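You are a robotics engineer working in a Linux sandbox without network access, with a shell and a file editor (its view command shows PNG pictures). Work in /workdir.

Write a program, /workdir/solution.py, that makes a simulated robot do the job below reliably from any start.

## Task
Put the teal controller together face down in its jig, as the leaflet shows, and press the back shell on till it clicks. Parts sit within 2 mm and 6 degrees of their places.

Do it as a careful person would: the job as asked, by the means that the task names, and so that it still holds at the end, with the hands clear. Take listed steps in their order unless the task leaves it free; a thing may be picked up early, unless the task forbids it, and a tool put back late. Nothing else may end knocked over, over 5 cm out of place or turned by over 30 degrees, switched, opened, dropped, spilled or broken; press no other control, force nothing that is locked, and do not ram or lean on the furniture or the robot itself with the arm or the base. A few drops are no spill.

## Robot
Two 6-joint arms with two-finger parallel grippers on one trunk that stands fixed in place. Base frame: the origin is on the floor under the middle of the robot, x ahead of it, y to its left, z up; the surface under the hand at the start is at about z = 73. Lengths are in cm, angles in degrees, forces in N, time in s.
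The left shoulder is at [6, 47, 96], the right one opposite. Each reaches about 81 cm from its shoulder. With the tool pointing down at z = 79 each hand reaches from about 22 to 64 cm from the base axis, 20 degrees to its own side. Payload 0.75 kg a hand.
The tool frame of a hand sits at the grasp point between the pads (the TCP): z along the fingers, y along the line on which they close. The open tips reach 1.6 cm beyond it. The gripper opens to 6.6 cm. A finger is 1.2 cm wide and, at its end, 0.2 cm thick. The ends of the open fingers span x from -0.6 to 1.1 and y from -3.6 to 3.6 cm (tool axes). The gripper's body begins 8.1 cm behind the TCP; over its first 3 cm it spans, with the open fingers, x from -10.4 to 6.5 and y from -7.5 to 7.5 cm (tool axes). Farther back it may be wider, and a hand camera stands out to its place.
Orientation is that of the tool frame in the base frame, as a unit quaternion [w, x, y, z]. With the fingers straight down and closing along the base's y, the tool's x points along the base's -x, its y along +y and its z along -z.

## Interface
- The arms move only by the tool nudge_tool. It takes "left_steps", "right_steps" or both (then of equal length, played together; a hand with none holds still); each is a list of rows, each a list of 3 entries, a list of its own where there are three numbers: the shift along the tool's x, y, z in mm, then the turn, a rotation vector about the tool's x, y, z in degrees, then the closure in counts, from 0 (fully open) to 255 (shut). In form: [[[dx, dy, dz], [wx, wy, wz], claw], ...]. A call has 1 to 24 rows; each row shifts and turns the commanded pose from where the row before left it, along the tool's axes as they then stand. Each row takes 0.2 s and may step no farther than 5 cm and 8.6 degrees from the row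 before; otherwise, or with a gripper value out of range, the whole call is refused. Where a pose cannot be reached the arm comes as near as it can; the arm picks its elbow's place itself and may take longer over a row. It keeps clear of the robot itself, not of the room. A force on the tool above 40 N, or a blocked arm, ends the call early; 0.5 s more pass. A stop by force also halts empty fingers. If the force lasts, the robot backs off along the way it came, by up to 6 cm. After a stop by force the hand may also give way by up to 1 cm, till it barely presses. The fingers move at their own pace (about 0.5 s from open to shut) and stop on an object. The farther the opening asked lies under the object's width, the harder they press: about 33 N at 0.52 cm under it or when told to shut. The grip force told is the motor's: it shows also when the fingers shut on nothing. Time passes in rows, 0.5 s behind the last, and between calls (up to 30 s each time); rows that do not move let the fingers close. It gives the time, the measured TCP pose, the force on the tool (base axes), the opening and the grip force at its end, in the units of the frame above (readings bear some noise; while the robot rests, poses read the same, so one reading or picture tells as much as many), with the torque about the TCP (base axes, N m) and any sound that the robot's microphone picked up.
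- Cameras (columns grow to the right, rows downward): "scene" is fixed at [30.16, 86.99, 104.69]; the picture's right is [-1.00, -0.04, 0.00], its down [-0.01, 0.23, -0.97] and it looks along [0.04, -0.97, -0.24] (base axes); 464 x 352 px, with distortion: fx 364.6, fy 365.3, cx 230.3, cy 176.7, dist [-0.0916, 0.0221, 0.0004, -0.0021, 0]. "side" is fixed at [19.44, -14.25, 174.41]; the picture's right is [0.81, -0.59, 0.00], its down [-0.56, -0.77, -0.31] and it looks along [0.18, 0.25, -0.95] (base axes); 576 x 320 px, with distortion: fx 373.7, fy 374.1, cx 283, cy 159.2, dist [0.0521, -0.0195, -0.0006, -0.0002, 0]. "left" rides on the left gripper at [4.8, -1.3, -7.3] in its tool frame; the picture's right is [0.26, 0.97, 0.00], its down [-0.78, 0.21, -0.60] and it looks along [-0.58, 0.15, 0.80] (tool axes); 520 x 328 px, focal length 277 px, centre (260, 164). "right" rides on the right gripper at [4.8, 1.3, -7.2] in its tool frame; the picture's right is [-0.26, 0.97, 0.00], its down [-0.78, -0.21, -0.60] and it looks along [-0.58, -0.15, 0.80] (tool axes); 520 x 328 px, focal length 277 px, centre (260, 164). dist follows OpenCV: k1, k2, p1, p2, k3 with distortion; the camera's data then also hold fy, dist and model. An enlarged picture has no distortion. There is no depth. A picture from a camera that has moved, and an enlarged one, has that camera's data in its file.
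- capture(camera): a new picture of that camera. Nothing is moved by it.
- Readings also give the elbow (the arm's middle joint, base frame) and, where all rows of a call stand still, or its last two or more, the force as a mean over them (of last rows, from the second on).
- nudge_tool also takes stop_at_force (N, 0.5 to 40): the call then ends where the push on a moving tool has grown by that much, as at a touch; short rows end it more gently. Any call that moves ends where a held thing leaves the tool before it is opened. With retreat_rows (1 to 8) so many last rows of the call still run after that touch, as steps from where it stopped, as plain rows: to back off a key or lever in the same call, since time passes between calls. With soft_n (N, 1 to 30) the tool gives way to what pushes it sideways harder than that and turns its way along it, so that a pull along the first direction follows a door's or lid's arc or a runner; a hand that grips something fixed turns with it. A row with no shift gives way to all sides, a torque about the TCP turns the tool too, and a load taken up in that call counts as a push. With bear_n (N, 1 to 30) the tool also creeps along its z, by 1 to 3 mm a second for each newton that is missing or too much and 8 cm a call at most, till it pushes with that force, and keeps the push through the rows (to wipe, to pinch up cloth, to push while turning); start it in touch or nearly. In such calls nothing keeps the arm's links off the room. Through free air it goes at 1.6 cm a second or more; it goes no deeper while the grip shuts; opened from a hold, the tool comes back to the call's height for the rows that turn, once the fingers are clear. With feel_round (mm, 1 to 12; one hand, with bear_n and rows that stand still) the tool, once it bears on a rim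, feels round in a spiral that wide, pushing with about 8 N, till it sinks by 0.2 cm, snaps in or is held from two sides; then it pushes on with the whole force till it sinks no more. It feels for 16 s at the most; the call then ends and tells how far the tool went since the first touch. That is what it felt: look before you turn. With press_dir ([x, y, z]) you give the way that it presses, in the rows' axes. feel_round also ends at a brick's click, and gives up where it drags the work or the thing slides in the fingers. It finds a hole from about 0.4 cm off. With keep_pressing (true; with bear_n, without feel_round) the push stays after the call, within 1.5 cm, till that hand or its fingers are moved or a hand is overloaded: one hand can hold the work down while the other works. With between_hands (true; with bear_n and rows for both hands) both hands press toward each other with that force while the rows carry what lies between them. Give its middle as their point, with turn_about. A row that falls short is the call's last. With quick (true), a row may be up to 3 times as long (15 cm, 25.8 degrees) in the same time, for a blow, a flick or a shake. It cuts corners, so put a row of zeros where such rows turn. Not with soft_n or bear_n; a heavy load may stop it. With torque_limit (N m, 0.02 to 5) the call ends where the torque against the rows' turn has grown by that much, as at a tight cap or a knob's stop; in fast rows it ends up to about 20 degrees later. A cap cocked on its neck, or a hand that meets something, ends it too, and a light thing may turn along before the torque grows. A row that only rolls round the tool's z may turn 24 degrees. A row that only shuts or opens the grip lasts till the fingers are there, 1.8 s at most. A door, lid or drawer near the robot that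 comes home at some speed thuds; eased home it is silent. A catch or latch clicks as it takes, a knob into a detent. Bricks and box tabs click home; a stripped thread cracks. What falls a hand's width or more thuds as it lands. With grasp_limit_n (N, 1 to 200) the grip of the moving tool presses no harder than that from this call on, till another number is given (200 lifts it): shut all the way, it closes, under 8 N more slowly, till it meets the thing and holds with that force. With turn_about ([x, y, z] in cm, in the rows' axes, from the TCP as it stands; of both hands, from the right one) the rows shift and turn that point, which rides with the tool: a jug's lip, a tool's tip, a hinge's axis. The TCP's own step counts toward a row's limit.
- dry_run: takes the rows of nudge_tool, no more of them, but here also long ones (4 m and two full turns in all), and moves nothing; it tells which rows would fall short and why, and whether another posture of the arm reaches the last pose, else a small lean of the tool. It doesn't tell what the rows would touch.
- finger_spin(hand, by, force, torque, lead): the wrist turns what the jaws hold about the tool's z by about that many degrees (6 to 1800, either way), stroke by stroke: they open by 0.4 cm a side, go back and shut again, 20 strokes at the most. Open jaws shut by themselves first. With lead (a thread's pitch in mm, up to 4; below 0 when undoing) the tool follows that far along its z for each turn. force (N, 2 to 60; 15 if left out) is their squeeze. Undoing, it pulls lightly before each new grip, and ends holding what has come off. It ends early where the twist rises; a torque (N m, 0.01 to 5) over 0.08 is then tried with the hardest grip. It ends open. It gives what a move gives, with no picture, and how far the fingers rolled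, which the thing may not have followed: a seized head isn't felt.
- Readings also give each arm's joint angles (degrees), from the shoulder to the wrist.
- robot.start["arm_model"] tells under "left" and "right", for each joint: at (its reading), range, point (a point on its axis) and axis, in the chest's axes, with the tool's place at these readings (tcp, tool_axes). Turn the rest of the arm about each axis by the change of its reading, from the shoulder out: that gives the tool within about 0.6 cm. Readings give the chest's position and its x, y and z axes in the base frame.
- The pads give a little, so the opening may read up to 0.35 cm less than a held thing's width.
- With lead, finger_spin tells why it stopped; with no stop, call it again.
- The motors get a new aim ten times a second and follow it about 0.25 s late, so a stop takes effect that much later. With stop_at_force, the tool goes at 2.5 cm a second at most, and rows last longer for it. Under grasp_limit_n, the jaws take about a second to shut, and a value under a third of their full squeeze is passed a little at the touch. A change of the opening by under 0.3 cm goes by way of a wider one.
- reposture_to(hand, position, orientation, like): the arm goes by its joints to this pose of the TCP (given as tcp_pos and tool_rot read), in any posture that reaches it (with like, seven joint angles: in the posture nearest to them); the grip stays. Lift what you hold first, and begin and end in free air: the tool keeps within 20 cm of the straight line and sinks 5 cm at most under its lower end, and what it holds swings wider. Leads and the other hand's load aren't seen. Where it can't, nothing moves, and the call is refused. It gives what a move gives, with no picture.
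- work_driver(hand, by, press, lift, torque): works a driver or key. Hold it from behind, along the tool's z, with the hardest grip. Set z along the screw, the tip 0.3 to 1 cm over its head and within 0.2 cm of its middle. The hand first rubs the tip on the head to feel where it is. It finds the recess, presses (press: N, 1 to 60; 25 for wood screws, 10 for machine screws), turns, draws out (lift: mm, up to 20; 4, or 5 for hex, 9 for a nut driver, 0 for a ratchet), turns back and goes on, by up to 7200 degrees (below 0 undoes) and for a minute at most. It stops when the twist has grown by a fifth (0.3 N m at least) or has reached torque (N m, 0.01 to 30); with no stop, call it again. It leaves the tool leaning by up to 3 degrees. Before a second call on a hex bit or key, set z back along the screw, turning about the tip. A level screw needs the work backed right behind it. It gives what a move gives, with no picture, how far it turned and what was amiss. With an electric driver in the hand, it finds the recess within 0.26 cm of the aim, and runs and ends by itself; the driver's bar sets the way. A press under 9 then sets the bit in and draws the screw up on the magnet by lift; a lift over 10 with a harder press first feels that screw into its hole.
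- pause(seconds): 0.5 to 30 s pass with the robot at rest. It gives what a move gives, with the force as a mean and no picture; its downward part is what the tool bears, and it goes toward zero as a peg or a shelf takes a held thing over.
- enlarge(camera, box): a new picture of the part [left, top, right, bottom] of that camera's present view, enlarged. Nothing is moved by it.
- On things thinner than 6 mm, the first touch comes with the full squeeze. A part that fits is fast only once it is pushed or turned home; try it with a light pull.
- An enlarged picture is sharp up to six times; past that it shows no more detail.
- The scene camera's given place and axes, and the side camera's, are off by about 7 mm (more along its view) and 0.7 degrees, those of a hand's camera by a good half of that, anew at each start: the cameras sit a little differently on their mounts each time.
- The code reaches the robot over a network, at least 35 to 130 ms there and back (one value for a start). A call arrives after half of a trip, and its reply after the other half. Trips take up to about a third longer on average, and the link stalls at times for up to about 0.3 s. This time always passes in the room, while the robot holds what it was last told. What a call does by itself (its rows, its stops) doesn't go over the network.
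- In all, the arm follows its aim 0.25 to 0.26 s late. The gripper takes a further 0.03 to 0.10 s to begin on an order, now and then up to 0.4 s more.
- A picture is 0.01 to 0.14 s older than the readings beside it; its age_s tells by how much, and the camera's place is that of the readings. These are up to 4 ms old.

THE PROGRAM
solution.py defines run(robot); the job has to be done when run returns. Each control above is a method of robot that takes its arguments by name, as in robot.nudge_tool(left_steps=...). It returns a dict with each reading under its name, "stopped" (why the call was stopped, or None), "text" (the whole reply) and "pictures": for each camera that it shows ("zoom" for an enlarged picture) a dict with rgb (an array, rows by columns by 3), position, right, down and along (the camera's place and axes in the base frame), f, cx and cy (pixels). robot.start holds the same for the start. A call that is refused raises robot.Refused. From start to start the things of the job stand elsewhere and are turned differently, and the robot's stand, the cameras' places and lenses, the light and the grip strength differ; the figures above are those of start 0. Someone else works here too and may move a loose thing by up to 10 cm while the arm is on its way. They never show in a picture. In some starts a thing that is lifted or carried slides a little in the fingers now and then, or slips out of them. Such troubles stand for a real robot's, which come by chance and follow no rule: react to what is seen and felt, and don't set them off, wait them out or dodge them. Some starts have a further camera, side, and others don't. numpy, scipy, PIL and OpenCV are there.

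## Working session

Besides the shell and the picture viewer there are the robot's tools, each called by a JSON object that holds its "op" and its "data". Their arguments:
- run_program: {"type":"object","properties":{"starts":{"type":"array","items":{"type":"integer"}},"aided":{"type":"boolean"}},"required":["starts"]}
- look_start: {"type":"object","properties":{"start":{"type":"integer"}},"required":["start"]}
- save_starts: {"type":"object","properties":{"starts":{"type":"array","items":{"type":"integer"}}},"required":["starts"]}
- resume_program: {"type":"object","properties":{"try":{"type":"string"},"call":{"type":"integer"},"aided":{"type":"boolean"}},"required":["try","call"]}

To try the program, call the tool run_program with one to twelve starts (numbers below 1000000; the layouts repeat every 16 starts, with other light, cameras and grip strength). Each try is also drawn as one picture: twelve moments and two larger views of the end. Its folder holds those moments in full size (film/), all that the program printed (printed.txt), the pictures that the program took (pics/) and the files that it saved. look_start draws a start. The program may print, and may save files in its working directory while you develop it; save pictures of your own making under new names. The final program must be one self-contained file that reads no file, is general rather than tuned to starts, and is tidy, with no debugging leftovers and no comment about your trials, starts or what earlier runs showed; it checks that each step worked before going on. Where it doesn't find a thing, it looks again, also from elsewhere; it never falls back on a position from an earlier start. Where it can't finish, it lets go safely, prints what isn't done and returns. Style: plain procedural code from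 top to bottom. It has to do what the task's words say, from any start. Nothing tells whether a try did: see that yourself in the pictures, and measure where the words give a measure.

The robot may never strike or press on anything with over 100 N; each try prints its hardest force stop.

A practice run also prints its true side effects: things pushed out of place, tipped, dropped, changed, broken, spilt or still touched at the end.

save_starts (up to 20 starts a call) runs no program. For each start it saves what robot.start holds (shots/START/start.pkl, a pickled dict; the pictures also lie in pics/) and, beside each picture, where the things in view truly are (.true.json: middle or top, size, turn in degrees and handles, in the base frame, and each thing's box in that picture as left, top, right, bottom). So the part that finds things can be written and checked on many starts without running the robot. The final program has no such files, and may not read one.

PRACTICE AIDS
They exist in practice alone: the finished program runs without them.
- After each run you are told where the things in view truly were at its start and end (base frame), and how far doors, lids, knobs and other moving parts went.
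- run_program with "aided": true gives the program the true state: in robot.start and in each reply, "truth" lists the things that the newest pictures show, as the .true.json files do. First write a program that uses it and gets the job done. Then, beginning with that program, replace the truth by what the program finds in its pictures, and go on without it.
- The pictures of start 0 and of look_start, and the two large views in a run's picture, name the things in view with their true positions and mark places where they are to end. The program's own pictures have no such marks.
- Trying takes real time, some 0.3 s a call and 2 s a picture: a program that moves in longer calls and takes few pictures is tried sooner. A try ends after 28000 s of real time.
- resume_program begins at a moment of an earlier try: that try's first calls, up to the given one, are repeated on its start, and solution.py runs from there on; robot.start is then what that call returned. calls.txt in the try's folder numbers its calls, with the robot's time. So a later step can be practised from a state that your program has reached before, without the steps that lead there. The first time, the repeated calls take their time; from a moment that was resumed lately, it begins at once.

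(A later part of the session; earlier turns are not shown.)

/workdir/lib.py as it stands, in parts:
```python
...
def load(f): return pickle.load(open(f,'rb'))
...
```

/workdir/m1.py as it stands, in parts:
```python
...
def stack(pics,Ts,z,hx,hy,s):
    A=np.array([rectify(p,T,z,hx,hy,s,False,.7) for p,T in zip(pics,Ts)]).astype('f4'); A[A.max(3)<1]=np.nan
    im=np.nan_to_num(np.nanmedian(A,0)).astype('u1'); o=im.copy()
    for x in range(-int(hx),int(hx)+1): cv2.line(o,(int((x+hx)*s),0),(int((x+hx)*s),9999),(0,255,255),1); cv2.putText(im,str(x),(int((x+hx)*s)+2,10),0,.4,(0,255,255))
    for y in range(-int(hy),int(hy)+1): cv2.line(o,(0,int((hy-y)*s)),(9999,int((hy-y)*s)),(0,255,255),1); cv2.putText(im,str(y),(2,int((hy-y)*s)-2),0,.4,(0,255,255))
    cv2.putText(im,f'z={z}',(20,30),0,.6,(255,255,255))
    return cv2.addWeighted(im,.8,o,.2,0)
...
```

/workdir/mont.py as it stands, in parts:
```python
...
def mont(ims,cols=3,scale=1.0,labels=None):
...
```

{"op": "run_program", "data": {"starts": [176,177,178,179,180,181,182,184,185,186,187,191]}}

```text
start 176: the program ran to its end; ended at 812 s after 533 calls; force stops 0; side effects: none; picture: runs/054_start176/film.png
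truly, at the start (base frame, cm): controller jig middle [47.0, 4.0, 74.5], turned -90.0 degrees; front shell middle [44.4, 31.7, 74.5], turned 12.0 degrees; orange pad button middle [35.9, -4.3, 74.2], turned -67.0 degrees; white pad button middle [31.4, 29.3, 74.2], turned 97.0 degrees; purple pad button middle [28.7, -2.8, 74.2], turned 150.0 degrees; yellow pad button middle [34.7, 34.8, 74.2], turned -3.0 degrees; direction key middle [29.8, 6.6, 74.2], turned 160.0 degrees; rubber key sheet middle [35.5, 6.0, 74.7], turned -94.0 degrees; main board middle [52.5, -15.5, 74.8], turned -97.0 degrees; pouch battery middle [47.5, -29.1, 74.0], turned 110.0 degrees; vibration motor middle [42.6, -21.5, 74.1], turned 112.0 degrees; back shell middle [31.0, -19.7, 74.5], turned -66.0 degrees; project mat middle [43.0, 4.0, 73.7], turned -90.0 degrees; controller leaflet middle [71.7, 10.6, 86.3], turned -93.0 degrees
truly, at the end (base frame, cm): controller jig middle [47.0, 4.0, 74.5], turned -90.0 degrees; front shell middle [46.9, 4.0, 75.6], turned -90.0 degrees; direction key middle [47.0, 0.1, 74.9], turned 180.0 degrees; rubber key sheet middle [47.0, 4.1, 75.8], turned -89.0 degrees; main board middle [47.0, 4.1, 76.3], turned -90.0 degrees; pouch battery middle [46.9, 8.1, 76.6], turned -90.0 degrees; vibration motor middle [47.0, -0.1, 76.7], turned -90.0 degrees; back shell middle [46.9, 4.0, 76.7], turned -90.0 degrees
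The controller is put together and its back shell has clicked home.

start 177: the program ran to its end; ended at 802 s after 519 calls; force stops 0; side effects: none; picture: runs/054_start177/film.png
truly, at the start (base frame, cm): controller jig middle [57.6, 23.3, 74.5], turned -83.0 degrees; front shell middle [58.8, 44.4, 74.5], turned -95.0 degrees; orange pad button middle [33.7, 29.0, 74.2], turned -47.0 degrees; white pad button middle [32.9, 16.0, 74.2], turned -56.0 degrees; purple pad button middle [48.2, 34.0, 74.2], turned 85.0 degrees; yellow pad button middle [44.1, 34.2, 74.2], turned -111.0 degrees; direction key middle [46.6, 21.6, 74.2], turned 85.0 degrees; rubber key sheet middle [40.5, 21.0, 74.7], turned -94.0 degrees; main board middle [57.5, -0.5, 74.8], turned -97.0 degrees; pouch battery middle [50.0, -13.4, 74.0], turned 87.0 degrees; vibration motor middle [42.7, 9.7, 74.1], turned -14.0 degrees; back shell middle [40.9, -5.8, 74.5], turned 120.0 degrees; project mat middle [48.0, 19.0, 73.7], turned -90.0 degrees; controller leaflet middle [77.4, 27.2, 86.3], turned -93.0 degrees
truly, at the end (base frame, cm): controller jig middle [57.4, 23.4, 74.5], turned -83.0 degrees; front shell middle [57.4, 23.4, 75.6], turned -83.0 degrees; direction key middle [57.9, 19.4, 74.9], turned 97.0 degrees; rubber key sheet middle [57.5, 23.4, 75.8], turned -83.0 degrees; main board middle [57.5, 23.4, 76.3], turned -83.0 degrees; pouch battery middle [57.0, 27.4, 76.6], turned -83.0 degrees; vibration motor middle [58.0, 19.2, 76.7], turned -83.0 degrees; back shell middle [57.4, 23.4, 76.7], turned 97.0 degrees; project mat middle [48.0, 19.0, 73.7], turned -90.0 degrees
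The controller is put together and its back shell has clicked home.

start 178: the program ran to its end; ended at 986 s after 616 calls; force stops 0; side effects: none; picture: runs/054_start178/film.png
truly, at the start (base frame, cm): controller jig middle [56.7, -6.2, 74.5], turned 107.0 degrees; front shell middle [56.6, 15.8, 74.5], turned -176.0 degrees; orange pad button middle [45.8, 22.4, 74.2], turned 78.0 degrees; white pad button middle [51.3, 7.6, 74.2], turned 149.0 degrees; purple pad button middle [44.5, 2.7, 74.2], turned -37.0 degrees; yellow pad button middle [30.1, 9.7, 73.6], turned 91.0 degrees; direction key middle [44.8, 14.2, 74.2], turned 93.0 degrees; rubber key sheet middle [40.5, -9.0, 74.7], turned -94.0 degrees; main board middle [57.5, -30.5, 74.8], turned -97.0 degrees; pouch battery middle [50.2, -20.8, 74.0], turned 85.0 degrees; vibration motor middle [53.0, -44.1, 74.1], turned -168.0 degrees; back shell middle [35.6, -27.7, 74.5], turned 95.0 degrees; project mat middle [48.0, -11.0, 73.7], turned -90.0 degrees; controller leaflet middle [77.5, -9.7, 86.3], turned -89.0 degrees
truly, at the end (base frame, cm): controller jig middle [53.7, -7.7, 74.5], turned 92.0 degrees; front shell middle [53.7, -7.7, 75.6], turned -88.0 degrees; white pad button middle [54.8, -3.7, 74.9], turned 103.0 degrees; purple pad button middle [53.6, -4.9, 74.9], turned -108.0 degrees; yellow pad button middle [52.3, -3.7, 74.9], turned -58.0 degrees; direction key middle [53.8, -11.7, 74.9], turned 92.0 degrees; rubber key sheet middle [53.7, -7.8, 75.8], turned -88.0 degrees; main board middle [53.7, -7.8, 76.3], turned -87.0 degrees; pouch battery middle [53.5, -3.8, 76.6], turned -87.0 degrees; vibration motor middle [53.9, -12.0, 76.7],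 turned -87.0 degrees; back shell middle [53.7, -7.7, 76.7], turned -88.0 degrees; project mat middle [48.0, -11.0, 73.7], turned -90.0 degrees
The controller is put together and its back shell has clicked home.

start 179: the program ran to its end; ended at 1068 s after 743 calls; force stops 0; side effects: none; picture: runs/054_start179/film.png
truly, at the start (base frame, cm): controller jig middle [52.0, -6.0, 74.5], turned -90.0 degrees; front shell middle [57.5, 13.0, 74.5], turned -84.0 degrees; orange pad button middle [35.8, 22.0, 74.2], turned 168.0 degrees; white pad button middle [50.4, 19.7, 74.2], turned -149.0 degrees; purple pad button middle [38.1, 28.6, 74.2], turned 75.0 degrees; yellow pad button middle [36.3, 6.2, 74.2], turned 23.0 degrees; direction key middle [31.6, -8.5, 74.1], turned -84.0 degrees; rubber key sheet middle [40.5, -4.0, 74.7], turned -94.0 degrees; main board middle [57.5, -25.5, 74.8], turned -97.0 degrees; pouch battery middle [60.1, -6.5, 74.0], turned -31.0 degrees; vibration motor middle [36.3, -14.4, 74.1], turned -36.0 degrees; back shell middle [49.6, -32.1, 74.5], turned -91.0 degrees; project mat middle [48.0, -6.0, 73.7], turned -90.0 degrees
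truly, at the end (base frame, cm): controller jig middle [52.0, -6.0, 74.5], turned -90.0 degrees; front shell middle [52.1, -6.0, 75.6], turned -90.0 degrees; orange pad button middle [52.1, -0.7, 74.9], turned 25.0 degrees; white pad button middle [53.3, -1.9, 74.9], turned 124.0 degrees; yellow pad button middle [50.8, -2.0, 74.9], turned 0.0 degrees; direction key middle [52.1, -10.0, 74.9], turned -90.0 degrees; rubber key sheet middle [52.1, -6.1, 75.8], turned -90.0 degrees; main board middle [52.1, -6.0, 76.3], turned -91.0 degrees; pouch battery middle [52.1, -2.0, 76.6], turned -90.0 degrees; vibration motor middle [52.1, -10.3, 76.7], turned -91.0 degrees; back shell middle [52.1, -6.0, 76.7], turned -90.0 degrees
The controller is put together and its back shell has clicked home.

start 180: the program ran to its end; ended at 810 s after 530 calls; force stops 0; side effects: none; picture: runs/054_start180/film.png
truly, at the start (base frame, cm): controller jig middle [47.0, -6.0, 74.5], turned -90.0 degrees; front shell middle [44.0, 8.9, 74.5], turned 4.0 degrees; orange pad button middle [38.2, 25.4, 74.2], turned -31.0 degrees; white pad button middle [31.8, 26.8, 74.2], turned -180.0 degrees; purple pad button middle [28.7, -3.7, 74.2], turned -15.0 degrees; yellow pad button middle [34.7, 18.2, 74.2], turned -51.0 degrees; direction key middle [32.6, 10.1, 74.2], turned -94.0 degrees; rubber key sheet middle [35.5, -4.0, 74.7], turned -94.0 degrees; main board middle [52.5, -25.5, 74.8], turned -97.0 degrees; pouch battery middle [46.8, -38.3, 74.0], turned -2.0 degrees; vibration motor middle [51.3, -36.6, 74.1], turned 57.0 degrees; back shell middle [30.6, -26.0, 74.5], turned 124.0 degrees; project mat middle [43.0, -6.0, 73.7], turned -90.0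 degrees; controller leaflet middle [69.6, -0.2, 86.3], turned -90.0 degrees
truly, at the end (base frame, cm): controller jig middle [46.9, -6.1, 74.5], turned -90.0 degrees; front shell middle [46.9, -6.2, 75.6], turned -90.0 degrees; orange pad button middle [46.8, -0.9, 74.9], turned 175.0 degrees; white pad button middle [48.1, -2.2, 74.9], turned 69.0 degrees; purple pad button middle [46.8, -3.4, 74.9], turned 33.0 degrees; yellow pad button middle [45.6, -2.1, 74.9], turned -132.0 degrees; direction key middle [46.8, -10.2, 74.9], turned -91.0 degrees; rubber key sheet middle [46.9, -6.3, 75.8], turned -90.0 degrees; main board middle [46.9, -6.2, 76.3], turned -90.0 degrees; pouch battery middle [46.9, -2.2, 76.6], turned -90.0 degrees; vibration motor middle [46.9, -10.4, 76.7], turned -90.0 degrees; back shell middle [46.9, -6.2, 76.7], turned 90.0 degrees
The controller is put together and its back shell has clicked home.

start 181: the program ran to its end; ended at 930 s after 645 calls; force stops 0; side effects: none; picture: runs/054_start181/film.png
truly, at the start (base frame, cm): controller jig middle [47.0, -6.0, 74.5], turned -90.0 degrees; front shell middle [53.9, 21.8, 74.5], turned 165.0 degrees; orange pad button middle [32.7, 19.4, 74.2], turned 132.0 degrees; white pad button middle [27.2, 4.1, 74.2], turned 15.0 degrees; purple pad button middle [36.7, 28.3, 74.2], turned -26.0 degrees; yellow pad button middle [41.8, 19.1, 74.2], turned 15.0 degrees; direction key middle [55.5, -7.8, 74.2], turned -166.0 degrees; rubber key sheet middle [35.5, -4.0, 74.7], turned -94.0 degrees; main board middle [52.5, -25.5, 74.8], turned -97.0 degrees; pouch battery middle [30.9, 9.1, 74.0], turned -125.0 degrees; vibration motor middle [44.7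, -20.4, 74.1], turned -146.0 degrees; back shell middle [32.9, -33.5, 74.5], turned -108.0 degrees; project mat middle [43.0, -6.0, 73.7], turned -90.0 degrees; controller leaflet middle [70.1, -10.0, 86.3], turned -91.0 degrees
truly, at the end (base frame, cm): controller jig middle [46.9, -6.2, 74.5], turned -89.0 degrees; front shell middle [47.0, -6.3, 75.6], turned -89.0 degrees; orange pad button middle [46.9, -1.0, 74.9], turned -21.0 degrees; white pad button middle [48.2, -2.3, 74.9], turned -2.0 degrees; purple pad button middle [47.0, -3.5, 74.9], turned 164.0 degrees; yellow pad button middle [45.7, -2.3, 74.9], turned -87.0 degrees; direction key middle [47.0, -10.2, 74.9], turned -180.0 degrees; rubber key sheet middle [47.0, -6.3, 75.8], turned -90.0 degrees; main board middle [47.0, -6.2, 76.3], turned -90.0 degrees; pouch battery middle [47.0, -2.2, 76.6], turned -90.0 degrees; vibration motor middle [47.1, -10.4, 76.7], turned -90.0 degrees; back shell middle [47.0, -6.3, 76.7], turned 91.0 degrees
The controller is put together and its back shell has clicked home.

start 182: the program ran to its end; ended at 1071 s after 678 calls; force stops 0; side effects: none; picture: runs/054_start182/film.png
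truly, at the start (base frame, cm): controller jig middle [53.0, 7.0, 74.5], turned 91.0 degrees; front shell middle [35.6, 31.0, 74.5], turned -125.0 degrees; orange pad button middle [51.8, 24.9, 74.2], turned -70.0 degrees; white pad button middle [54.5, 29.4, 74.2], turned 55.0 degrees; purple pad button middle [33.8, -1.6, 74.2], turned 34.0 degrees; yellow pad button middle [60.3, -2.4, 74.2], turned 91.0 degrees; direction key middle [47.7, 27.4, 74.2], turned 3.0 degrees; rubber key sheet middle [40.5, 1.0, 74.7], turned -94.0 degrees; main board middle [57.5, -20.5, 74.8], turned -97.0 degrees; pouch battery middle [33.9, -16.7, 74.0], turned 161.0 degrees; vibration motor middle [44.8, -10.4, 74.1], turned 73.0 degrees; back shell middle [36.0, -27.6, 74.5], turned 63.0 degrees; project mat middle [48.0, -1.0, 73.7], turned -90.0 degrees
truly, at the end (base frame, cm): controller jig middle [52.9, 7.3, 74.5], turned 90.0 degrees; front shell middle [52.9, 7.3, 75.6], turned -90.0 degrees; direction key middle [52.9, 3.3, 74.9], turned 89.0 degrees; main board middle [53.0, 7.4, 76.3], turned -91.0 degrees; pouch battery middle [53.0, 11.3, 76.6], turned -91.0 degrees; vibration motor middle [52.9, 3.2, 76.7], turned -91.0 degrees; back shell middle [52.9, 7.3, 76.7], turned -91.0 degrees
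The controller is put together and its back shell has clicked home.

start 184: the program ran to its end; ended at 1081 s after 736 calls; force stops 0; side effects: none; picture: runs/054_start184/film.png
truly, at the start (base frame, cm): controller jig middle [54.2, -7.6, 74.5], turned 94.0 degrees; front shell middle [51.4, 22.8, 74.5], turned 41.0 degrees; orange pad button middle [46.1, -3.9, 74.2], turned -81.0 degrees; white pad button middle [34.5, 13.7, 74.2], turned 157.0 degrees; purple pad button middle [36.2, -19.7, 74.2], turned -44.0 degrees; yellow pad button middle [61.5, -4.5, 74.2], turned 95.0 degrees; direction key middle [55.4, 9.9, 74.2], turned 92.0 degrees; rubber key sheet middle [40.5, -4.0, 74.7], turned -94.0 degrees; main board middle [57.5, -25.5, 74.8], turned -97.0 degrees; pouch battery middle [50.2, 8.9, 74.0], turned 163.0 degrees; vibration motor middle [36.7, -14.8, 74.1], turned -57.0 degrees; back shell middle [37.2, -31.3, 74.5], turned -142.0 degrees; project mat middle [48.0, -6.0, 73.7], turned -90.0 degrees
truly, at the end (base frame, cm): controller jig middle [54.0, -7.8, 74.5], turned 93.0 degrees; front shell middle [54.0, -7.8, 75.6], turned -87.0 degrees; white pad button middle [55.0, -3.7, 74.9], turned 93.0 degrees; purple pad button middle [53.8, -5.1, 74.9], turned -118.0 degrees; yellow pad button middle [52.4, -3.9, 74.9], turned 22.0 degrees; direction key middle [54.2, -11.8, 74.9], turned 93.0 degrees; rubber key sheet middle [53.9, -7.8, 75.8], turned -88.0 degrees; main board middle [54.0, -7.8, 76.3], turned -87.0 degrees; pouch battery middle [53.8, -3.8, 76.6], turned -87.0 degrees; vibration motor middle [54.1, -12.0, 76.7], turned -87.0 degrees; back shell middle [54.0, -7.8, 76.7], turned 93.0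 degrees
The controller is put together and its back shell has clicked home.

start 185: the program ran to its end; ended at 887 s after 582 calls; force stops 0; side effects: none; picture: runs/054_start185/film.png
truly, at the start (base frame, cm): controller jig middle [47.0, -6.0, 74.5], turned -90.0 degrees; front shell middle [53.1, 17.1, 74.5], turned -77.0 degrees; orange pad button middle [31.1, 4.8, 74.2], turned 148.0 degrees; white pad button middle [27.4, -7.7, 74.2], turned -57.0 degrees; purple pad button middle [39.9, 15.6, 74.2], turned -122.0 degrees; yellow pad button middle [45.8, 7.7, 74.2], turned 35.0 degrees; direction key middle [28.9, 21.0, 74.2], turned -177.0 degrees; rubber key sheet middle [35.5, -4.0, 74.7], turned -94.0 degrees; main board middle [52.5, -25.5, 74.8], turned -97.0 degrees; pouch battery middle [44.4, -26.6, 74.0], turned -20.0 degrees; vibration motor middle [34.0, -14.7, 74.1], turned -150.0 degrees; back shell middle [33.3, -33.7, 74.5], turned 35.0 degrees; project mat middle [43.0, -6.0, 73.7], turned -90.0 degrees; controller leaflet middle [73.0, -3.9, 86.3], turned -85.0 degrees
truly, at the end (base frame, cm): controller jig middle [46.9, -6.1, 74.5], turned -90.0 degrees; front shell middle [46.8, -6.1, 75.6], turned -90.0 degrees; orange pad button middle [46.8, -0.8, 74.9], turned -111.0 degrees; white pad button middle [48.1, -2.1, 74.9], turned -150.0 degrees; purple pad button middle [46.9, -3.4, 74.9], turned 104.0 degrees; yellow pad button middle [45.6, -2.1, 74.9], turned 134.0 degrees; direction key middle [46.9, -10.1, 74.9], turned -90.0 degrees; rubber key sheet middle [46.9, -6.2, 75.8], turned -90.0 degrees; main board middle [46.8, -6.2, 76.3], turned -90.0 degrees; pouch battery middle [46.8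, -2.2, 76.6], turned -90.0 degrees; vibration motor middle [46.8, -10.4, 76.7], turned -90.0 degrees; back shell middle [46.8, -6.1, 76.7], turned -90.0 degrees
The controller is put together and its back shell has clicked home.

start 186: the program ran to its end; ended at 1158 s after 782 calls; force stops 0; side effects: none; picture: runs/054_start186/film.png
truly, at the start (base frame, cm): controller jig middle [54.8, -7.6, 74.5], turned -80.0 degrees; front shell middle [58.7, 10.7, 74.5], turned -102.0 degrees; orange pad button middle [45.8, -23.0, 74.2], turned 25.0 degrees; white pad button middle [32.3, -0.4, 74.2], turned -69.0 degrees; purple pad button middle [36.1, 19.2, 74.2], turned 28.0 degrees; yellow pad button middle [30.1, -4.1, 73.6], turned -104.0 degrees; direction key middle [46.1, 18.3, 74.2], turned -17.0 degrees; rubber key sheet middle [40.5, -4.0, 74.7], turned -94.0 degrees; main board middle [57.5, -25.5, 74.8], turned -97.0 degrees; pouch battery middle [36.1, 5.7, 74.0], turned 148.0 degrees; vibration motor middle [50.1, -36.9, 74.1], turned -61.0 degrees; back shell middle [39.7, -34.6, 74.5], turned 88.0 degrees; project mat middle [48.0, -6.0, 73.7], turned -90.0 degrees
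truly, at the end (base frame, cm): controller jig middle [51.8, -9.2, 74.5], turned -90.0 degrees; front shell middle [51.8, -9.3, 75.6], turned -90.0 degrees; purple pad button middle [51.8, -6.5, 74.9], turned 116.0 degrees; direction key middle [51.7, -13.2, 74.9], turned -1.0 degrees; rubber key sheet middle [51.8, -9.3, 75.8], turned -91.0 degrees; main board middle [51.8, -9.3, 76.3], turned -91.0 degrees; pouch battery middle [51.9, -5.2, 76.6], turned -91.0 degrees; vibration motor middle [51.7, -13.4, 76.7], turned -92.0 degrees; back shell middle [51.8, -9.3, 76.7], turned 89.0 degrees
The controller is put together and its back shell has clicked home.

start 187: the program ran to its end; ended at 922 s after 605 calls; force stops 0; side effects: none; picture: runs/054_start187/film.png
truly, at the start (base frame, cm): controller jig middle [57.0, -6.0, 74.5], turned -90.0 degrees; front shell middle [54.9, 23.4, 74.5], turned 102.0 degrees; orange pad button middle [39.4, 20.6, 74.2], turned -97.0 degrees; white pad button middle [44.3, 24.3, 74.2], turned 74.0 degrees; purple pad button middle [40.7, -6.8, 74.2], turned 171.0 degrees; yellow pad button middle [66.9, -12.8, 74.2], turned 106.0 degrees; direction key middle [45.6, 5.5, 74.2], turned 6.0 degrees; rubber key sheet middle [45.5, -4.0, 74.7], turned -94.0 degrees; main board middle [62.5, -25.5, 74.8], turned -97.0 degrees; pouch battery middle [38.5, -16.8, 74.0], turned -49.0 degrees; vibration motor middle [44.7, -35.4, 74.1], turned 46.0 degrees; back shell middle [44.9, -28.5, 74.5], turned -177.0 degrees; project mat middle [53.0, -6.0, 73.7], turned -90.0 degrees
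truly, at the end (base frame, cm): controller jig middle [54.1, -7.9, 74.5], turned -95.0 degrees; front shell middle [54.1, -7.9, 75.6], turned -95.0 degrees; orange pad button middle [54.6, -2.7, 74.9], turned 67.0 degrees; direction key middle [53.8, -11.9, 74.9], turned -5.0 degrees; rubber key sheet middle [54.2, -8.0, 75.8], turned -95.0 degrees; main board middle [54.2, -8.0, 76.3], turned -95.0 degrees; pouch battery middle [54.5, -4.0, 76.6], turned -95.0 degrees; vibration motor middle [53.8, -12.2, 76.7], turned -95.0 degrees; back shell middle [54.1, -7.9, 76.7], turned 85.0 degrees
The controller is put together and its back shell has clicked home.

start 191: the program ran to its end; ended at 814 s after 547 calls; force stops 0; side effects: none; picture: runs/054_start191/film.png
truly, at the start (base frame, cm): controller jig middle [52.0, -1.0, 74.5], turned -90.0 degrees; front shell middle [57.5, 18.0, 74.5], turned -84.0 degrees; orange pad button middle [38.1, 24.9, 74.2], turned 166.0 degrees; white pad button middle [45.6, 27.1, 74.2], turned 87.0 degrees; purple pad button middle [42.8, 10.1, 74.2], turned 100.0 degrees; yellow pad button middle [51.9, 28.1, 74.2], turned -19.0 degrees; direction key middle [31.3, -1.6, 74.0], turned -29.0 degrees; rubber key sheet middle [40.5, 1.0, 74.7], turned -94.0 degrees; main board middle [57.5, -20.5, 74.8], turned -97.0 degrees; pouch battery middle [40.3, -28.4, 74.0], turned 107.0 degrees; vibration motor middle [38.1, -8.4, 74.1], turned -19.0 degrees; back shell middle [38.5, -17.2, 74.5], turned -161.0 degrees; project mat middle [48.0, -1.0, 73.7], turned -90.0 degrees
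truly, at the end (base frame, cm): controller jig middle [51.9, -1.1, 74.5], turned -90.0 degrees; front shell middle [51.8, -1.1, 75.6], turned -90.0 degrees; orange pad button middle [51.8, 4.1, 74.9], turned -9.0 degrees; white pad button middle [53.1, 2.9, 74.9], turned -17.0 degrees; purple pad button middle [51.8, 1.6, 74.9], turned -159.0 degrees; yellow pad button middle [50.5, 2.8, 74.9], turned 87.0 degrees; direction key middle [51.9, -5.1, 74.9], turned -180.0 degrees; rubber key sheet middle [51.9, -1.2, 75.8], turned -88.0 degrees; main board middle [51.8, -1.1, 76.3], turned -89.0 degrees; pouch battery middle [51.8, 2.8, 76.6], turned -89.0 degrees; vibration motor middle [51.9, -5.4, 76.7], turned -89.0 degrees; back shell middle [51.8, -1.1, 76.7], turned -90.0 degrees
The controller is put together and its back shell has clicked home.
```

View /workdir/runs/054_start182/film.png

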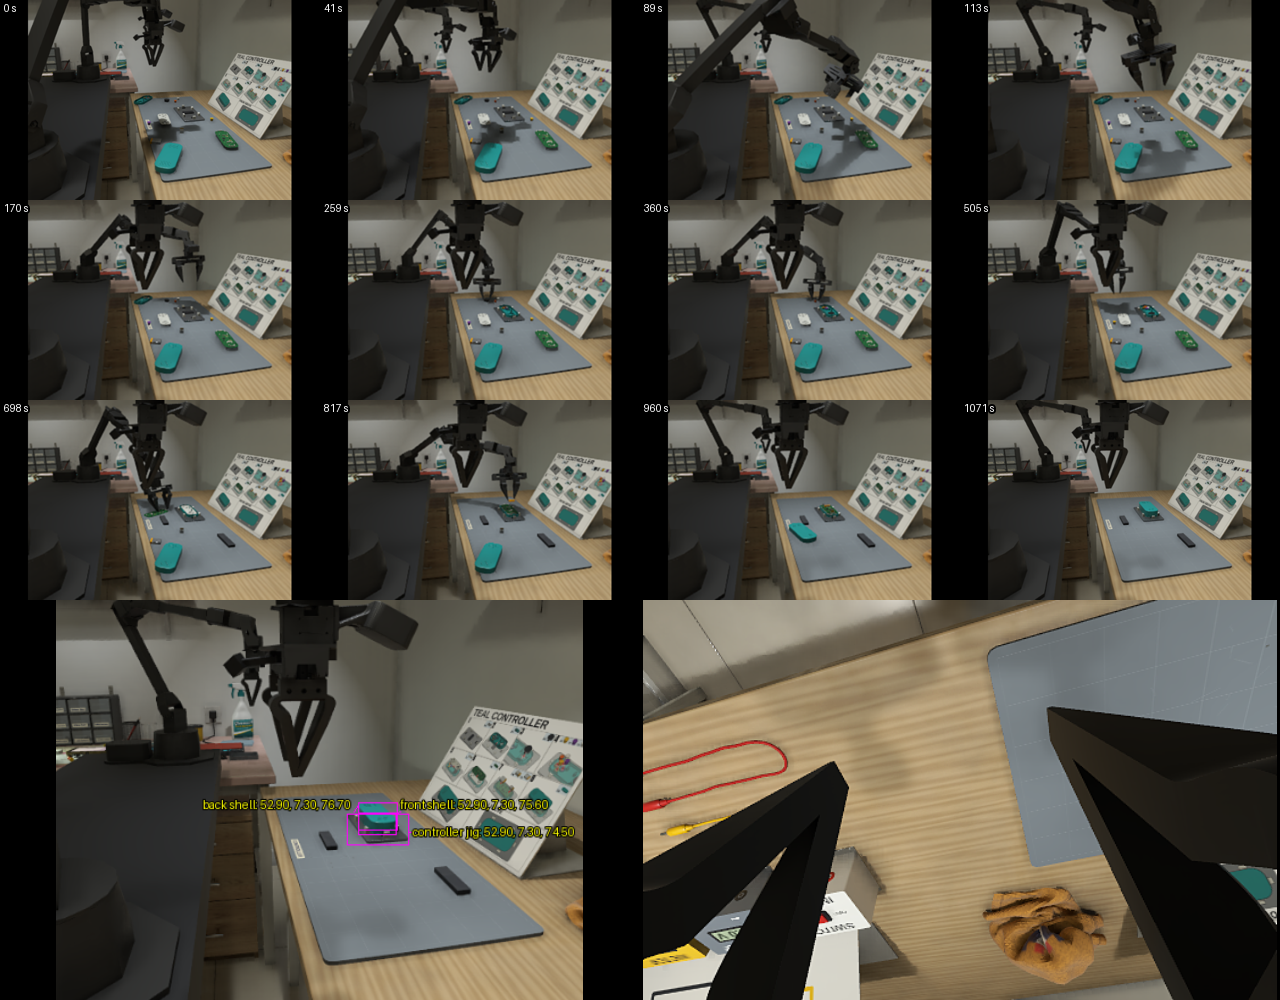

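```bash
cd /workdir && cmp solution.py built_v3.py && for s in 176 177 178 179 180 181 182 184 185 186 187 191; do d=runs/054_start$s; echo $s $(ls $d/pics/*.png | wc -l) snap:$(grep -c -i snap $d/calls.txt) thud:$(grep -c -i thud $d/calls.txt); done; head -5 runs/054_start176/calls.txt; ls runs/054_start176 runs/054_start176/film; ls runs/054_start176/pics | head -20; cat mont.py
```

```text
176 139 snap:0 thud:0
177 137 snap:0 thud:0
178 154 snap:0 thud:0
179 175 snap:0 thud:0
180 137 snap:0 thud:0
181 158 snap:0 thud:0
182 157 snap:0 thud:0
184 163 snap:0 thud:0
185 155 snap:0 thud:0
186 186 snap:0 thud:0
187 149 snap:0 thud:0
191 139 snap:0 thud:0
1 3.5 s nudge_tool
2 5.5 s nudge_tool
3 5.6 s capture
4 8.7 s nudge_tool
5 8.8 s capture
runs/054_start176:
calls.txt
film
film.png
pics
printed.txt
solution.py

runs/054_start176/film:
00_0s.png
01_24s.png
02_67s.png
03_97s.png
04_126s.png
05_200s.png
06_250s.png
07_353s.png
08_443s.png
09_548s.png
10_756s.png
11_812s.png
000_left.json
000_left.png
000_right.json
000_right.png
000_scene.json
000_scene.png
000_side.json
000_side.png
004_left.json
004_left.png
006_left.json
006_left.png
009_left.json
009_left.png
011_left.json
011_left.png
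014_left.json
014_left.png
016_left.json
016_left.png
import sys,cv2,numpy as np
def mont(ims,cols=3,scale=1.0,labels=None):
    ims=[cv2.imread(i) if isinstance(i,str) else i for i in ims]
    ims=[cv2.resize(i,None,fx=scale,fy=scale,interpolation=cv2.INTER_CUBIC if scale>1 else cv2.INTER_AREA) if scale!=1 else i for i in ims]
    h=max(i.shape[0] for i in ims);w=max(i.shape[1] for i in ims)
    rows=(len(ims)+cols-1)//cols
    out=np.zeros((rows*h,cols*w,3),np.uint8)
    for k,i in enumerate(ims):
        if i.ndim==2: i=cv2.cvtColor(i,cv2.COLOR_GRAY2BGR)
        y,x=k//cols*h,k%cols*w
        out[y:y+i.shape[0],x:x+i.shape[1]]=i
        if labels: cv2.putText(out,str(labels[k]),(x+3,y+12),0,0.42,(0,255,255),1)
    return out
if __name__=='__main__':
    o,c,s=sys.argv[1],int(sys.argv[2]),float(sys.argv[3])
    fs=sys.argv[4:]
    cv2.imwrite(o,mont(fs,c,s,[f.split('/')[-3][-10:]+'/'+f.split('/')[-1][:-4] if f.count('/')>1 else f for f in fs]))
```

```bash
cd /workdir && cat runs/054_start176/pics/004_left.json | head -30; cat > chk54.py <<'E'
import glob, json, cv2, numpy as np
from mont import mont
front={176:(46.9,4.0,-90),177:(57.4,23.4,-83),178:(53.7,-7.7,-88),179:(52.1,-6.0,-90),180:(46.9,-6.2,-90),181:(47,-6.3,-89),182:(52.9,7.3,-90),184:(54,-7.8,-87),185:(46.8,-6.1,-90),186:(51.8,-9.3,-90),187:(54.1,-7.9,-95),191:(51.8,-1.1,-90)}
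ims=[];lab=[]
for s,(x,y,a) in front.items():
    best=None
    for f in sorted(glob.glob(f'runs/054_start{s}/pics/*_left.png')+glob.glob(f'runs/054_start{s}/pics/*_right.png')):
        j=json.load(open(f[:-4]+'.json')); im=cv2.imread(f)
        P=np.array(j['position']);R=np.array([j['right'],j['down'],j['along']])
        c,sn=np.cos(np.radians(a)),np.sin(np.radians(a))
        u,v=np.meshgrid(np.linspace(-10,10,400),np.linspace(6,-6,240))
        W=np.stack([x+c*u-sn*v,y+sn*u+c*v,np.full_like(u,75.6)],-1)
        q=(W-P)@R.T
        if q[...,2].min()<1 or q[...,2].mean()>30: continue
        mx=(j['f']*q[...,0]/q[...,2]+j['cx']).astype('f4');my=(j['f']*q[...,1]/q[...,2]+j['cy']).astype('f4')
        top=cv2.remap(im,mx,my,cv2.INTER_CUBIC)
        h=cv2.cvtColor(top,cv2.COLOR_BGR2HSV).astype(int)
        H,S,V=h[:,:200,0],h[:,:200,1],h[:,:200,2]
        o=((H>4)&(H<19)&(S>130)&(V>70)).sum();ye=((H>20)&(H<35)&(S>130)&(V>70)).sum();p=((H>122)&(H<155)&(S>70)&(V>40)).sum()
        teal=((h[...,0]>80)&(h[...,0]<98)&(h[...,1]>120)).sum()
        white=((h[:,150:250,1]<40)&(h[:,150:250,2]>170)).sum()
        if min(o,ye,p)>60 and teal>6000 and white<2500: best=(top,f)
    if best: ims.append(best[0]);lab.append(f'{s} '+best[1].split('/')[-1])
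    else: print('none',s)
cv2.imwrite('chk54.png',mont(ims,3,1,lab))
E
python3 chk54.py
```

```text
{"position": [25.7, 7.06, 106.28], "right": [0.0165, 0.996, 0.0877], "down": [0.9471, -0.0437, 0.3179], "along": [0.3204, 0.0778, -0.9441], "f": 276.7, "cx": 260.0, "cy": 164.0, "age_s": 0.033}none 180
none 181
none 185
```

View /workdir/chk54.png

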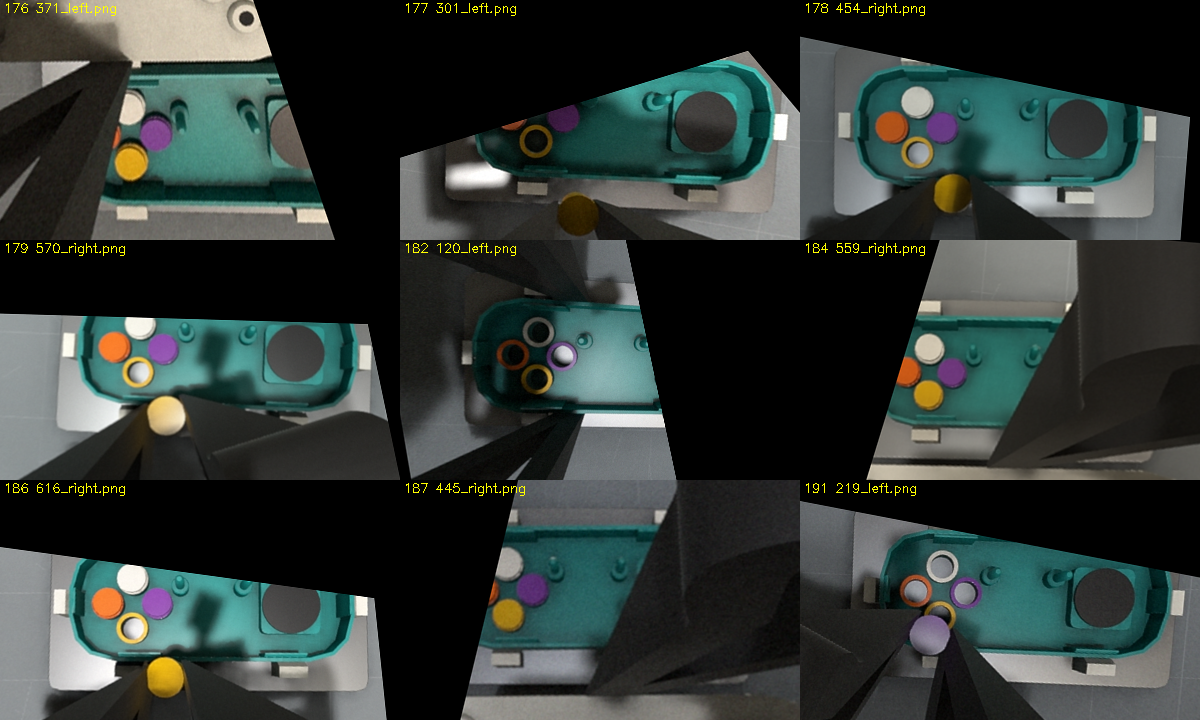

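```bash
cd /workdir && cat > chk54b.py <<'E'
import glob, json, cv2, numpy as np
from mont import mont
front={177:(57.4,23.4,-83,302,380),182:(52.9,7.3,-90,380,500),186:(51.8,-9.3,-90,617,660)}
ims=[];lab=[]
for s,(x,y,a,n0,n1) in front.items():
    got=[]
    for f in sorted(glob.glob(f'runs/054_start{s}/pics/*_left.png')+glob.glob(f'runs/054_start{s}/pics/*_right.png')):
        n=int(f.split('/')[-1][:3])
        if not n0<=n<=n1: continue
        j=json.load(open(f[:-4]+'.json')); im=cv2.imread(f)
        P=np.array(j['position']);R=np.array([j['right'],j['down'],j['along']])
        c,sn=np.cos(np.radians(a)),np.sin(np.radians(a))
        u,v=np.meshgrid(np.linspace(-10,3,208),np.linspace(5,-5,160))
        W=np.stack([x+c*u-sn*v,y+sn*u+c*v,np.full_like(u,75.6)],-1)
        q=(W-P)@R.T
        if q[...,2].min()<1 or q[...,2].mean()>35: continue
        mx=(j['f']*q[...,0]/q[...,2]+j['cx']).astype('f4');my=(j['f']*q[...,1]/q[...,2]+j['cy']).astype('f4')
        top=cv2.remap(im,mx,my,cv2.INTER_CUBIC)
        h=cv2.cvtColor(top,cv2.COLOR_BGR2HSV).astype(int)
        teal=((h[...,0]>80)&(h[...,0]<98)&(h[...,1]>120)).sum()
        if teal>1500: got.append((top,f'{s} '+f.split('/')[-1][:-4]))
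    got=got[-12:]
    got+= [(np.zeros((160,208,3),np.uint8),'')]*(-len(got)%6)
    ims+=[g[0] for g in got];lab+=[g[1] for g in got]
cv2.imwrite('chk54.png',mont(ims,6,1,lab))
E
python3 chk54b.py
```

```text
(no output)
```

View /workdir/chk54.png

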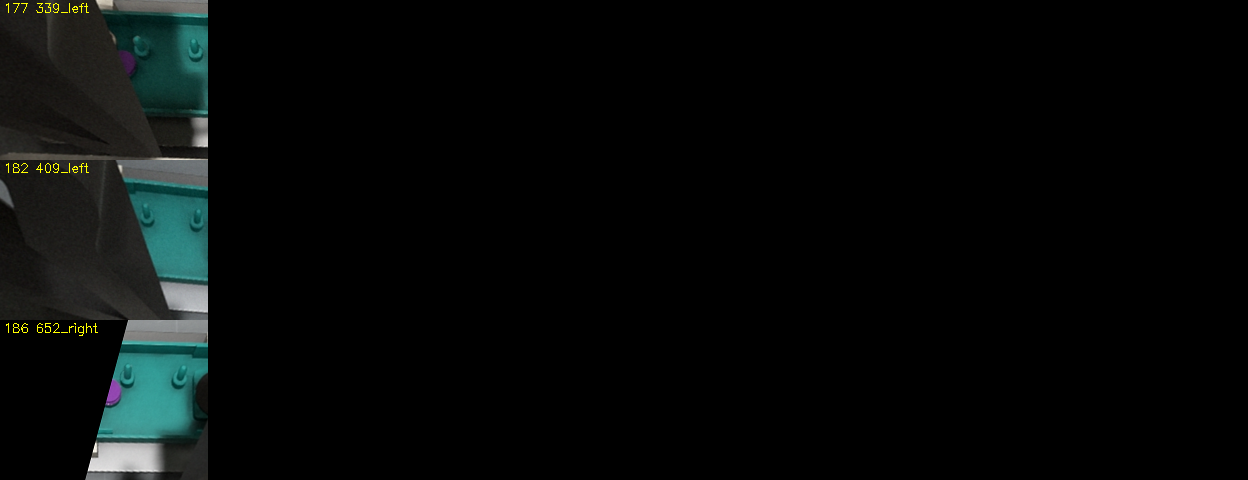

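```bash
cd /workdir && for t in "177 300 340" "182 360 410" "186 616 655"; do set -- $t; echo $1: $(ls runs/054_start$1/pics | grep png | awk -F_ -v a=$2 -v b=$3 '$1+0>=a && $1+0<=b'); done
```

```text
177: 300_zoom.png 301_left.png 305_zoom.png 316_zoom.png 323_zoom.png 324_zoom.png 329_zoom.png 332_left.png 337_left.png 339_left.png 340_zoom.png
182: 363_zoom.png 368_zoom.png 369_left.png 375_zoom.png 383_zoom.png 390_zoom.png 391_zoom.png 396_zoom.png 399_left.png 407_left.png 409_left.png 410_zoom.png
186: 616_right.png 620_zoom.png 627_zoom.png 635_zoom.png 636_zoom.png 641_zoom.png 644_right.png 650_right.png 652_right.png 653_zoom.png
```

```bash
cd /workdir && python3 - <<'E'
import cv2
from mont import mont
fs=[(177,323),(177,324),(182,390),(182,391),(186,635),(186,636)]
ims=[cv2.imread(f'runs/054_start{s}/pics/{n}_zoom.png') for s,n in fs]
ims=[cv2.resize(i,(420,int(420*i.shape[0]/i.shape[1]))) for i in ims]
cv2.imwrite('chk54.png',mont([ims[k] for k in (0,2,4,1,3,5)],3,1,[fs[k] for k in (0,2,4,1,3,5)]))
E
```

```text
(no output)
```

View /workdir/chk54.png

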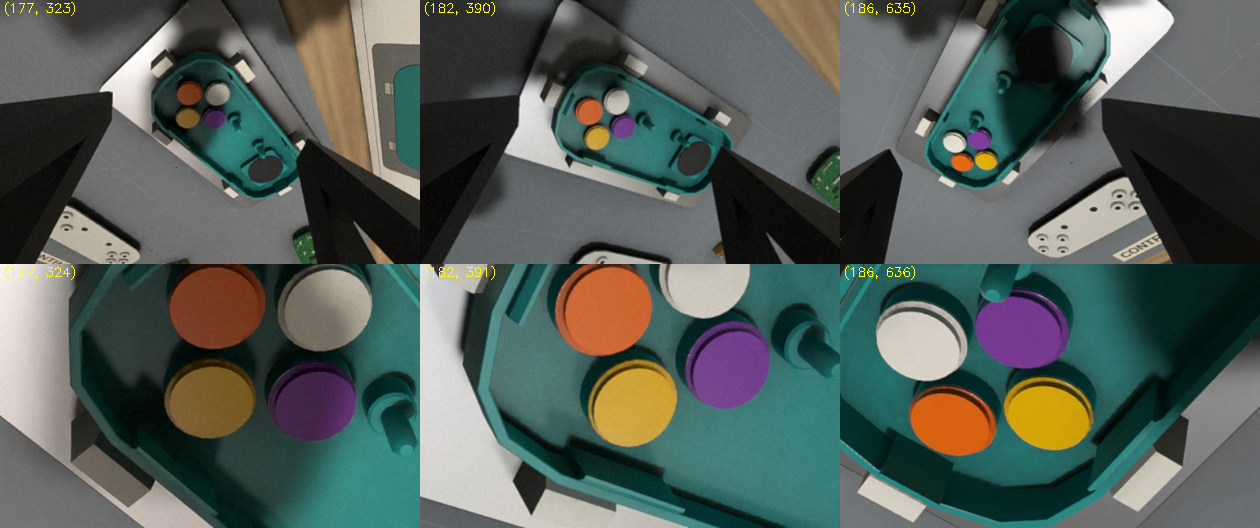

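```bash
cd /workdir && sed -n 1,40p solution.py; echo ......; grep -n -i -E "open\(|pickle|truth|debug|trial|imwrite|imread|np\.load|os\.|sys\.|log\(|trace|checkpoint|TODO|start [0-9]|earlier|layout" solution.py; echo ......; grep -n "print(" solution.py; echo ......; python3 -m pyflakes solution.py 2>&1 | head; python3 - <<'E'
import ast,re
src=open('/workdir/solution.py').read()
t=ast.parse(src)
for n in t.body:
    names=[n.name] if isinstance(n,(ast.FunctionDef,ast.ClassDef)) else [x.id for tg in getattr(n,'targets',[]) for x in ast.walk(tg) if isinstance(x,ast.Name)]
    for name in names:
        if len(re.findall(r'\b'+name+r'\b',src))<2: print('unused',name)
E
echo ......; sed -n '/^def next_step/,$p' solution.py
```

```text
"""Puts the teal controller together face down in its jig and presses the back shell on till it clicks.

The hands' cameras survey the mat and calibrate the arms against the jig. Each part is then found by its edges
and colours, picked up, felt into its seat and checked there, in the leaflet's order. Lengths are in cm, angles
in degrees, and poses are 4 x 4 matrices in the base frame.
"""
import itertools
import re
from contextlib import suppress

import cv2
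import numpy as np

inv, norm = np.linalg.inv, np.linalg.norm
HANDS = ("left", "right")
RAD = np.pi / 180


# ---------------------------------------------------------------- geometry

def turn(v):
    """Rotation matrix of a rotation vector in degrees."""
    return cv2.Rodrigues(np.array(v, float) * RAD)[0]


def turn_of(R):
    """Rotation vector, in degrees, of a rotation matrix."""
    s = np.array([R[2, 1] - R[1, 2], R[0, 2] - R[2, 0], R[1, 0] - R[0, 1]]) / 2
    c = (np.trace(R) - 1) / 2
    if c < -0.99:
        return cv2.Rodrigues(np.ascontiguousarray(R))[0].ravel() / RAD
    return s * np.arctan2(norm(s), c) / (norm(s) + 1e-15) / RAD


def pose(p=(0, 0, 0), v=(0, 0, 0)):
    T = np.eye(4)
    T[:3, :3], T[:3, 3] = turn(v), p
    return T


......
29:    c = (np.trace(R) - 1) / 2
356:    """solids: (outline, bottom, top), later ones cut into earlier ones; edges: what shows as lines;
710:    return maps + [np.log(image.min(2) + 12) / .6, -np.log(image.max(2) + 12) / .6]
1282:    light, masks = np.log(view["image"].max(2)[zone] + 12), masks[:, zone]
1410:    earlier = [k for k, spot in enumerate(SPOTS) if spot[2] == name]
1411:    if earlier:
1412:        T = nearest_twin(name, T, SPOTS[earlier[-1]][0])
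1413:    if not earlier or norm((T - SPOTS[earlier[-1]][0])[:2, 3]) > max(1.5, 10 / (1 + known)):
1415:        earlier = [len(SPOTS) - 1]
1417:    note_sighting(view, earlier[-1], inv(camera(view)) @ T, change.T @ found["information"] @ change)
......
2136:        print("The work was cut short:", repr(error))
2140:        print("The controller is put together and its back shell has clicked home.")
2143:        print("Not done: the back shell hasn't clicked home." + (" Parts that aren't in: " + missing if missing else ""))
......
python3.13: No module named pyflakes
unused run
......
def next_step(robot, name):
    """Does what the part's present state calls for. Returns False where a thing can't be found."""
    recover(robot)
    if norm((PLACE["jig"] - ROOM["left at"])[:2, 3]) > 2:       # someone else has moved it
        ROOM["home"] = PLACE["jig"]
    ROOM["left at"], hand = PLACE["jig"], busy_hand()
    if hand:
        if ARM[hand]["load"] != name or not insert(robot, hand, name):
            put_down(robot, hand)
    elif STATUS["jig"] == "lost":
        return search(robot, "jig")
    elif STATUS[name] == "lost":
        return search(robot, name)
    elif STATUS[name] == "laid":
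        check_seat(robot, name)
        for _ in range(2):
            if name in ON_PINS and name not in FITTED and distance_to_seat(name) < 1:
                rub_down(robot, name)
                check_seat(robot, name)
    else:
        fetch(robot, name)
    return True


def fit_part(robot, name):
    """Gets one part into its seat. Returns whether it sits there."""
    misses = 0
    for _ in range(40):
        if STATUS[name] == "fitted" or misses == 2:
            break
        with suppress(Mishap):
            misses += not next_step(robot, name)
    return STATUS[name] == "fitted"


def press_home(robot):
    """Presses the back shell down: in the middle, and at its ends if it hasn't clicked yet. Returns whether it has."""
    for x in (0, 4, -4):
        with suppress(Mishap):
            recover(robot)
            press(robot, apply(goal_of("back"), [x, 0, 1.7]), 20)
        if CLICKS:
            return True
    return False


def return_jig(robot):
    """Slides the jig part of the way back if the work has taken it far from where it stood."""
    for _ in range(2):
        away = twist(inv(ROOM["home"]) @ PLACE["jig"])
        if norm(away[:2]) > 4.3 or abs(away[5]) > 25:
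            with suppress(Mishap):
                recover(robot)
                slide_jig(robot, ROOM["home"] @ flat(*away[:2] * .6, 0, away[5] * .8))


def get_ready(robot):
    """Surveys the table, afresh if that fails. Returns whether the jig was found."""
    for _ in range(3):
        with suppress(Mishap):
            recover(robot)
            if survey(robot):
                return True
    return False


def assemble(robot):
    """Does the job. Returns whether it is done."""
    if not get_ready(robot):
        return False
    for name in list(SEAT)[1:]:
        bring_out(robot, name)
    for name in SEAT:
        if not fit_part(robot, name):
            return False
    for _ in range(5):
        if press_home(robot):
            return_jig(robot)
            return True
        take_off_jig("back", "loose")
        if not fit_part(robot, "back"):
            break
    return False


def clear_hands(robot):
    """Puts down whatever is still held and takes both hands away."""
    for _ in range(3):
        with suppress(Mishap, robot.Refused):
            recover(robot)
            for hand in HANDS:
                if ARM[hand]["load"]:
                    put_down(robot, hand)
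                park(robot, hand)
            return


def run(robot):
    set_up_arms(robot)
    try:
        done = assemble(robot)
    except Exception as error:
        print("The work was cut short:", repr(error))
        done = False
    clear_hands(robot)
    if done:
        print("The controller is put together and its back shell has clicked home.")
    else:
        missing = ", ".join(part for part in SEAT if part not in FITTED)
        print("Not done: the back shell hasn't clicked home." + (" Parts that aren't in: " + missing if missing else ""))
```

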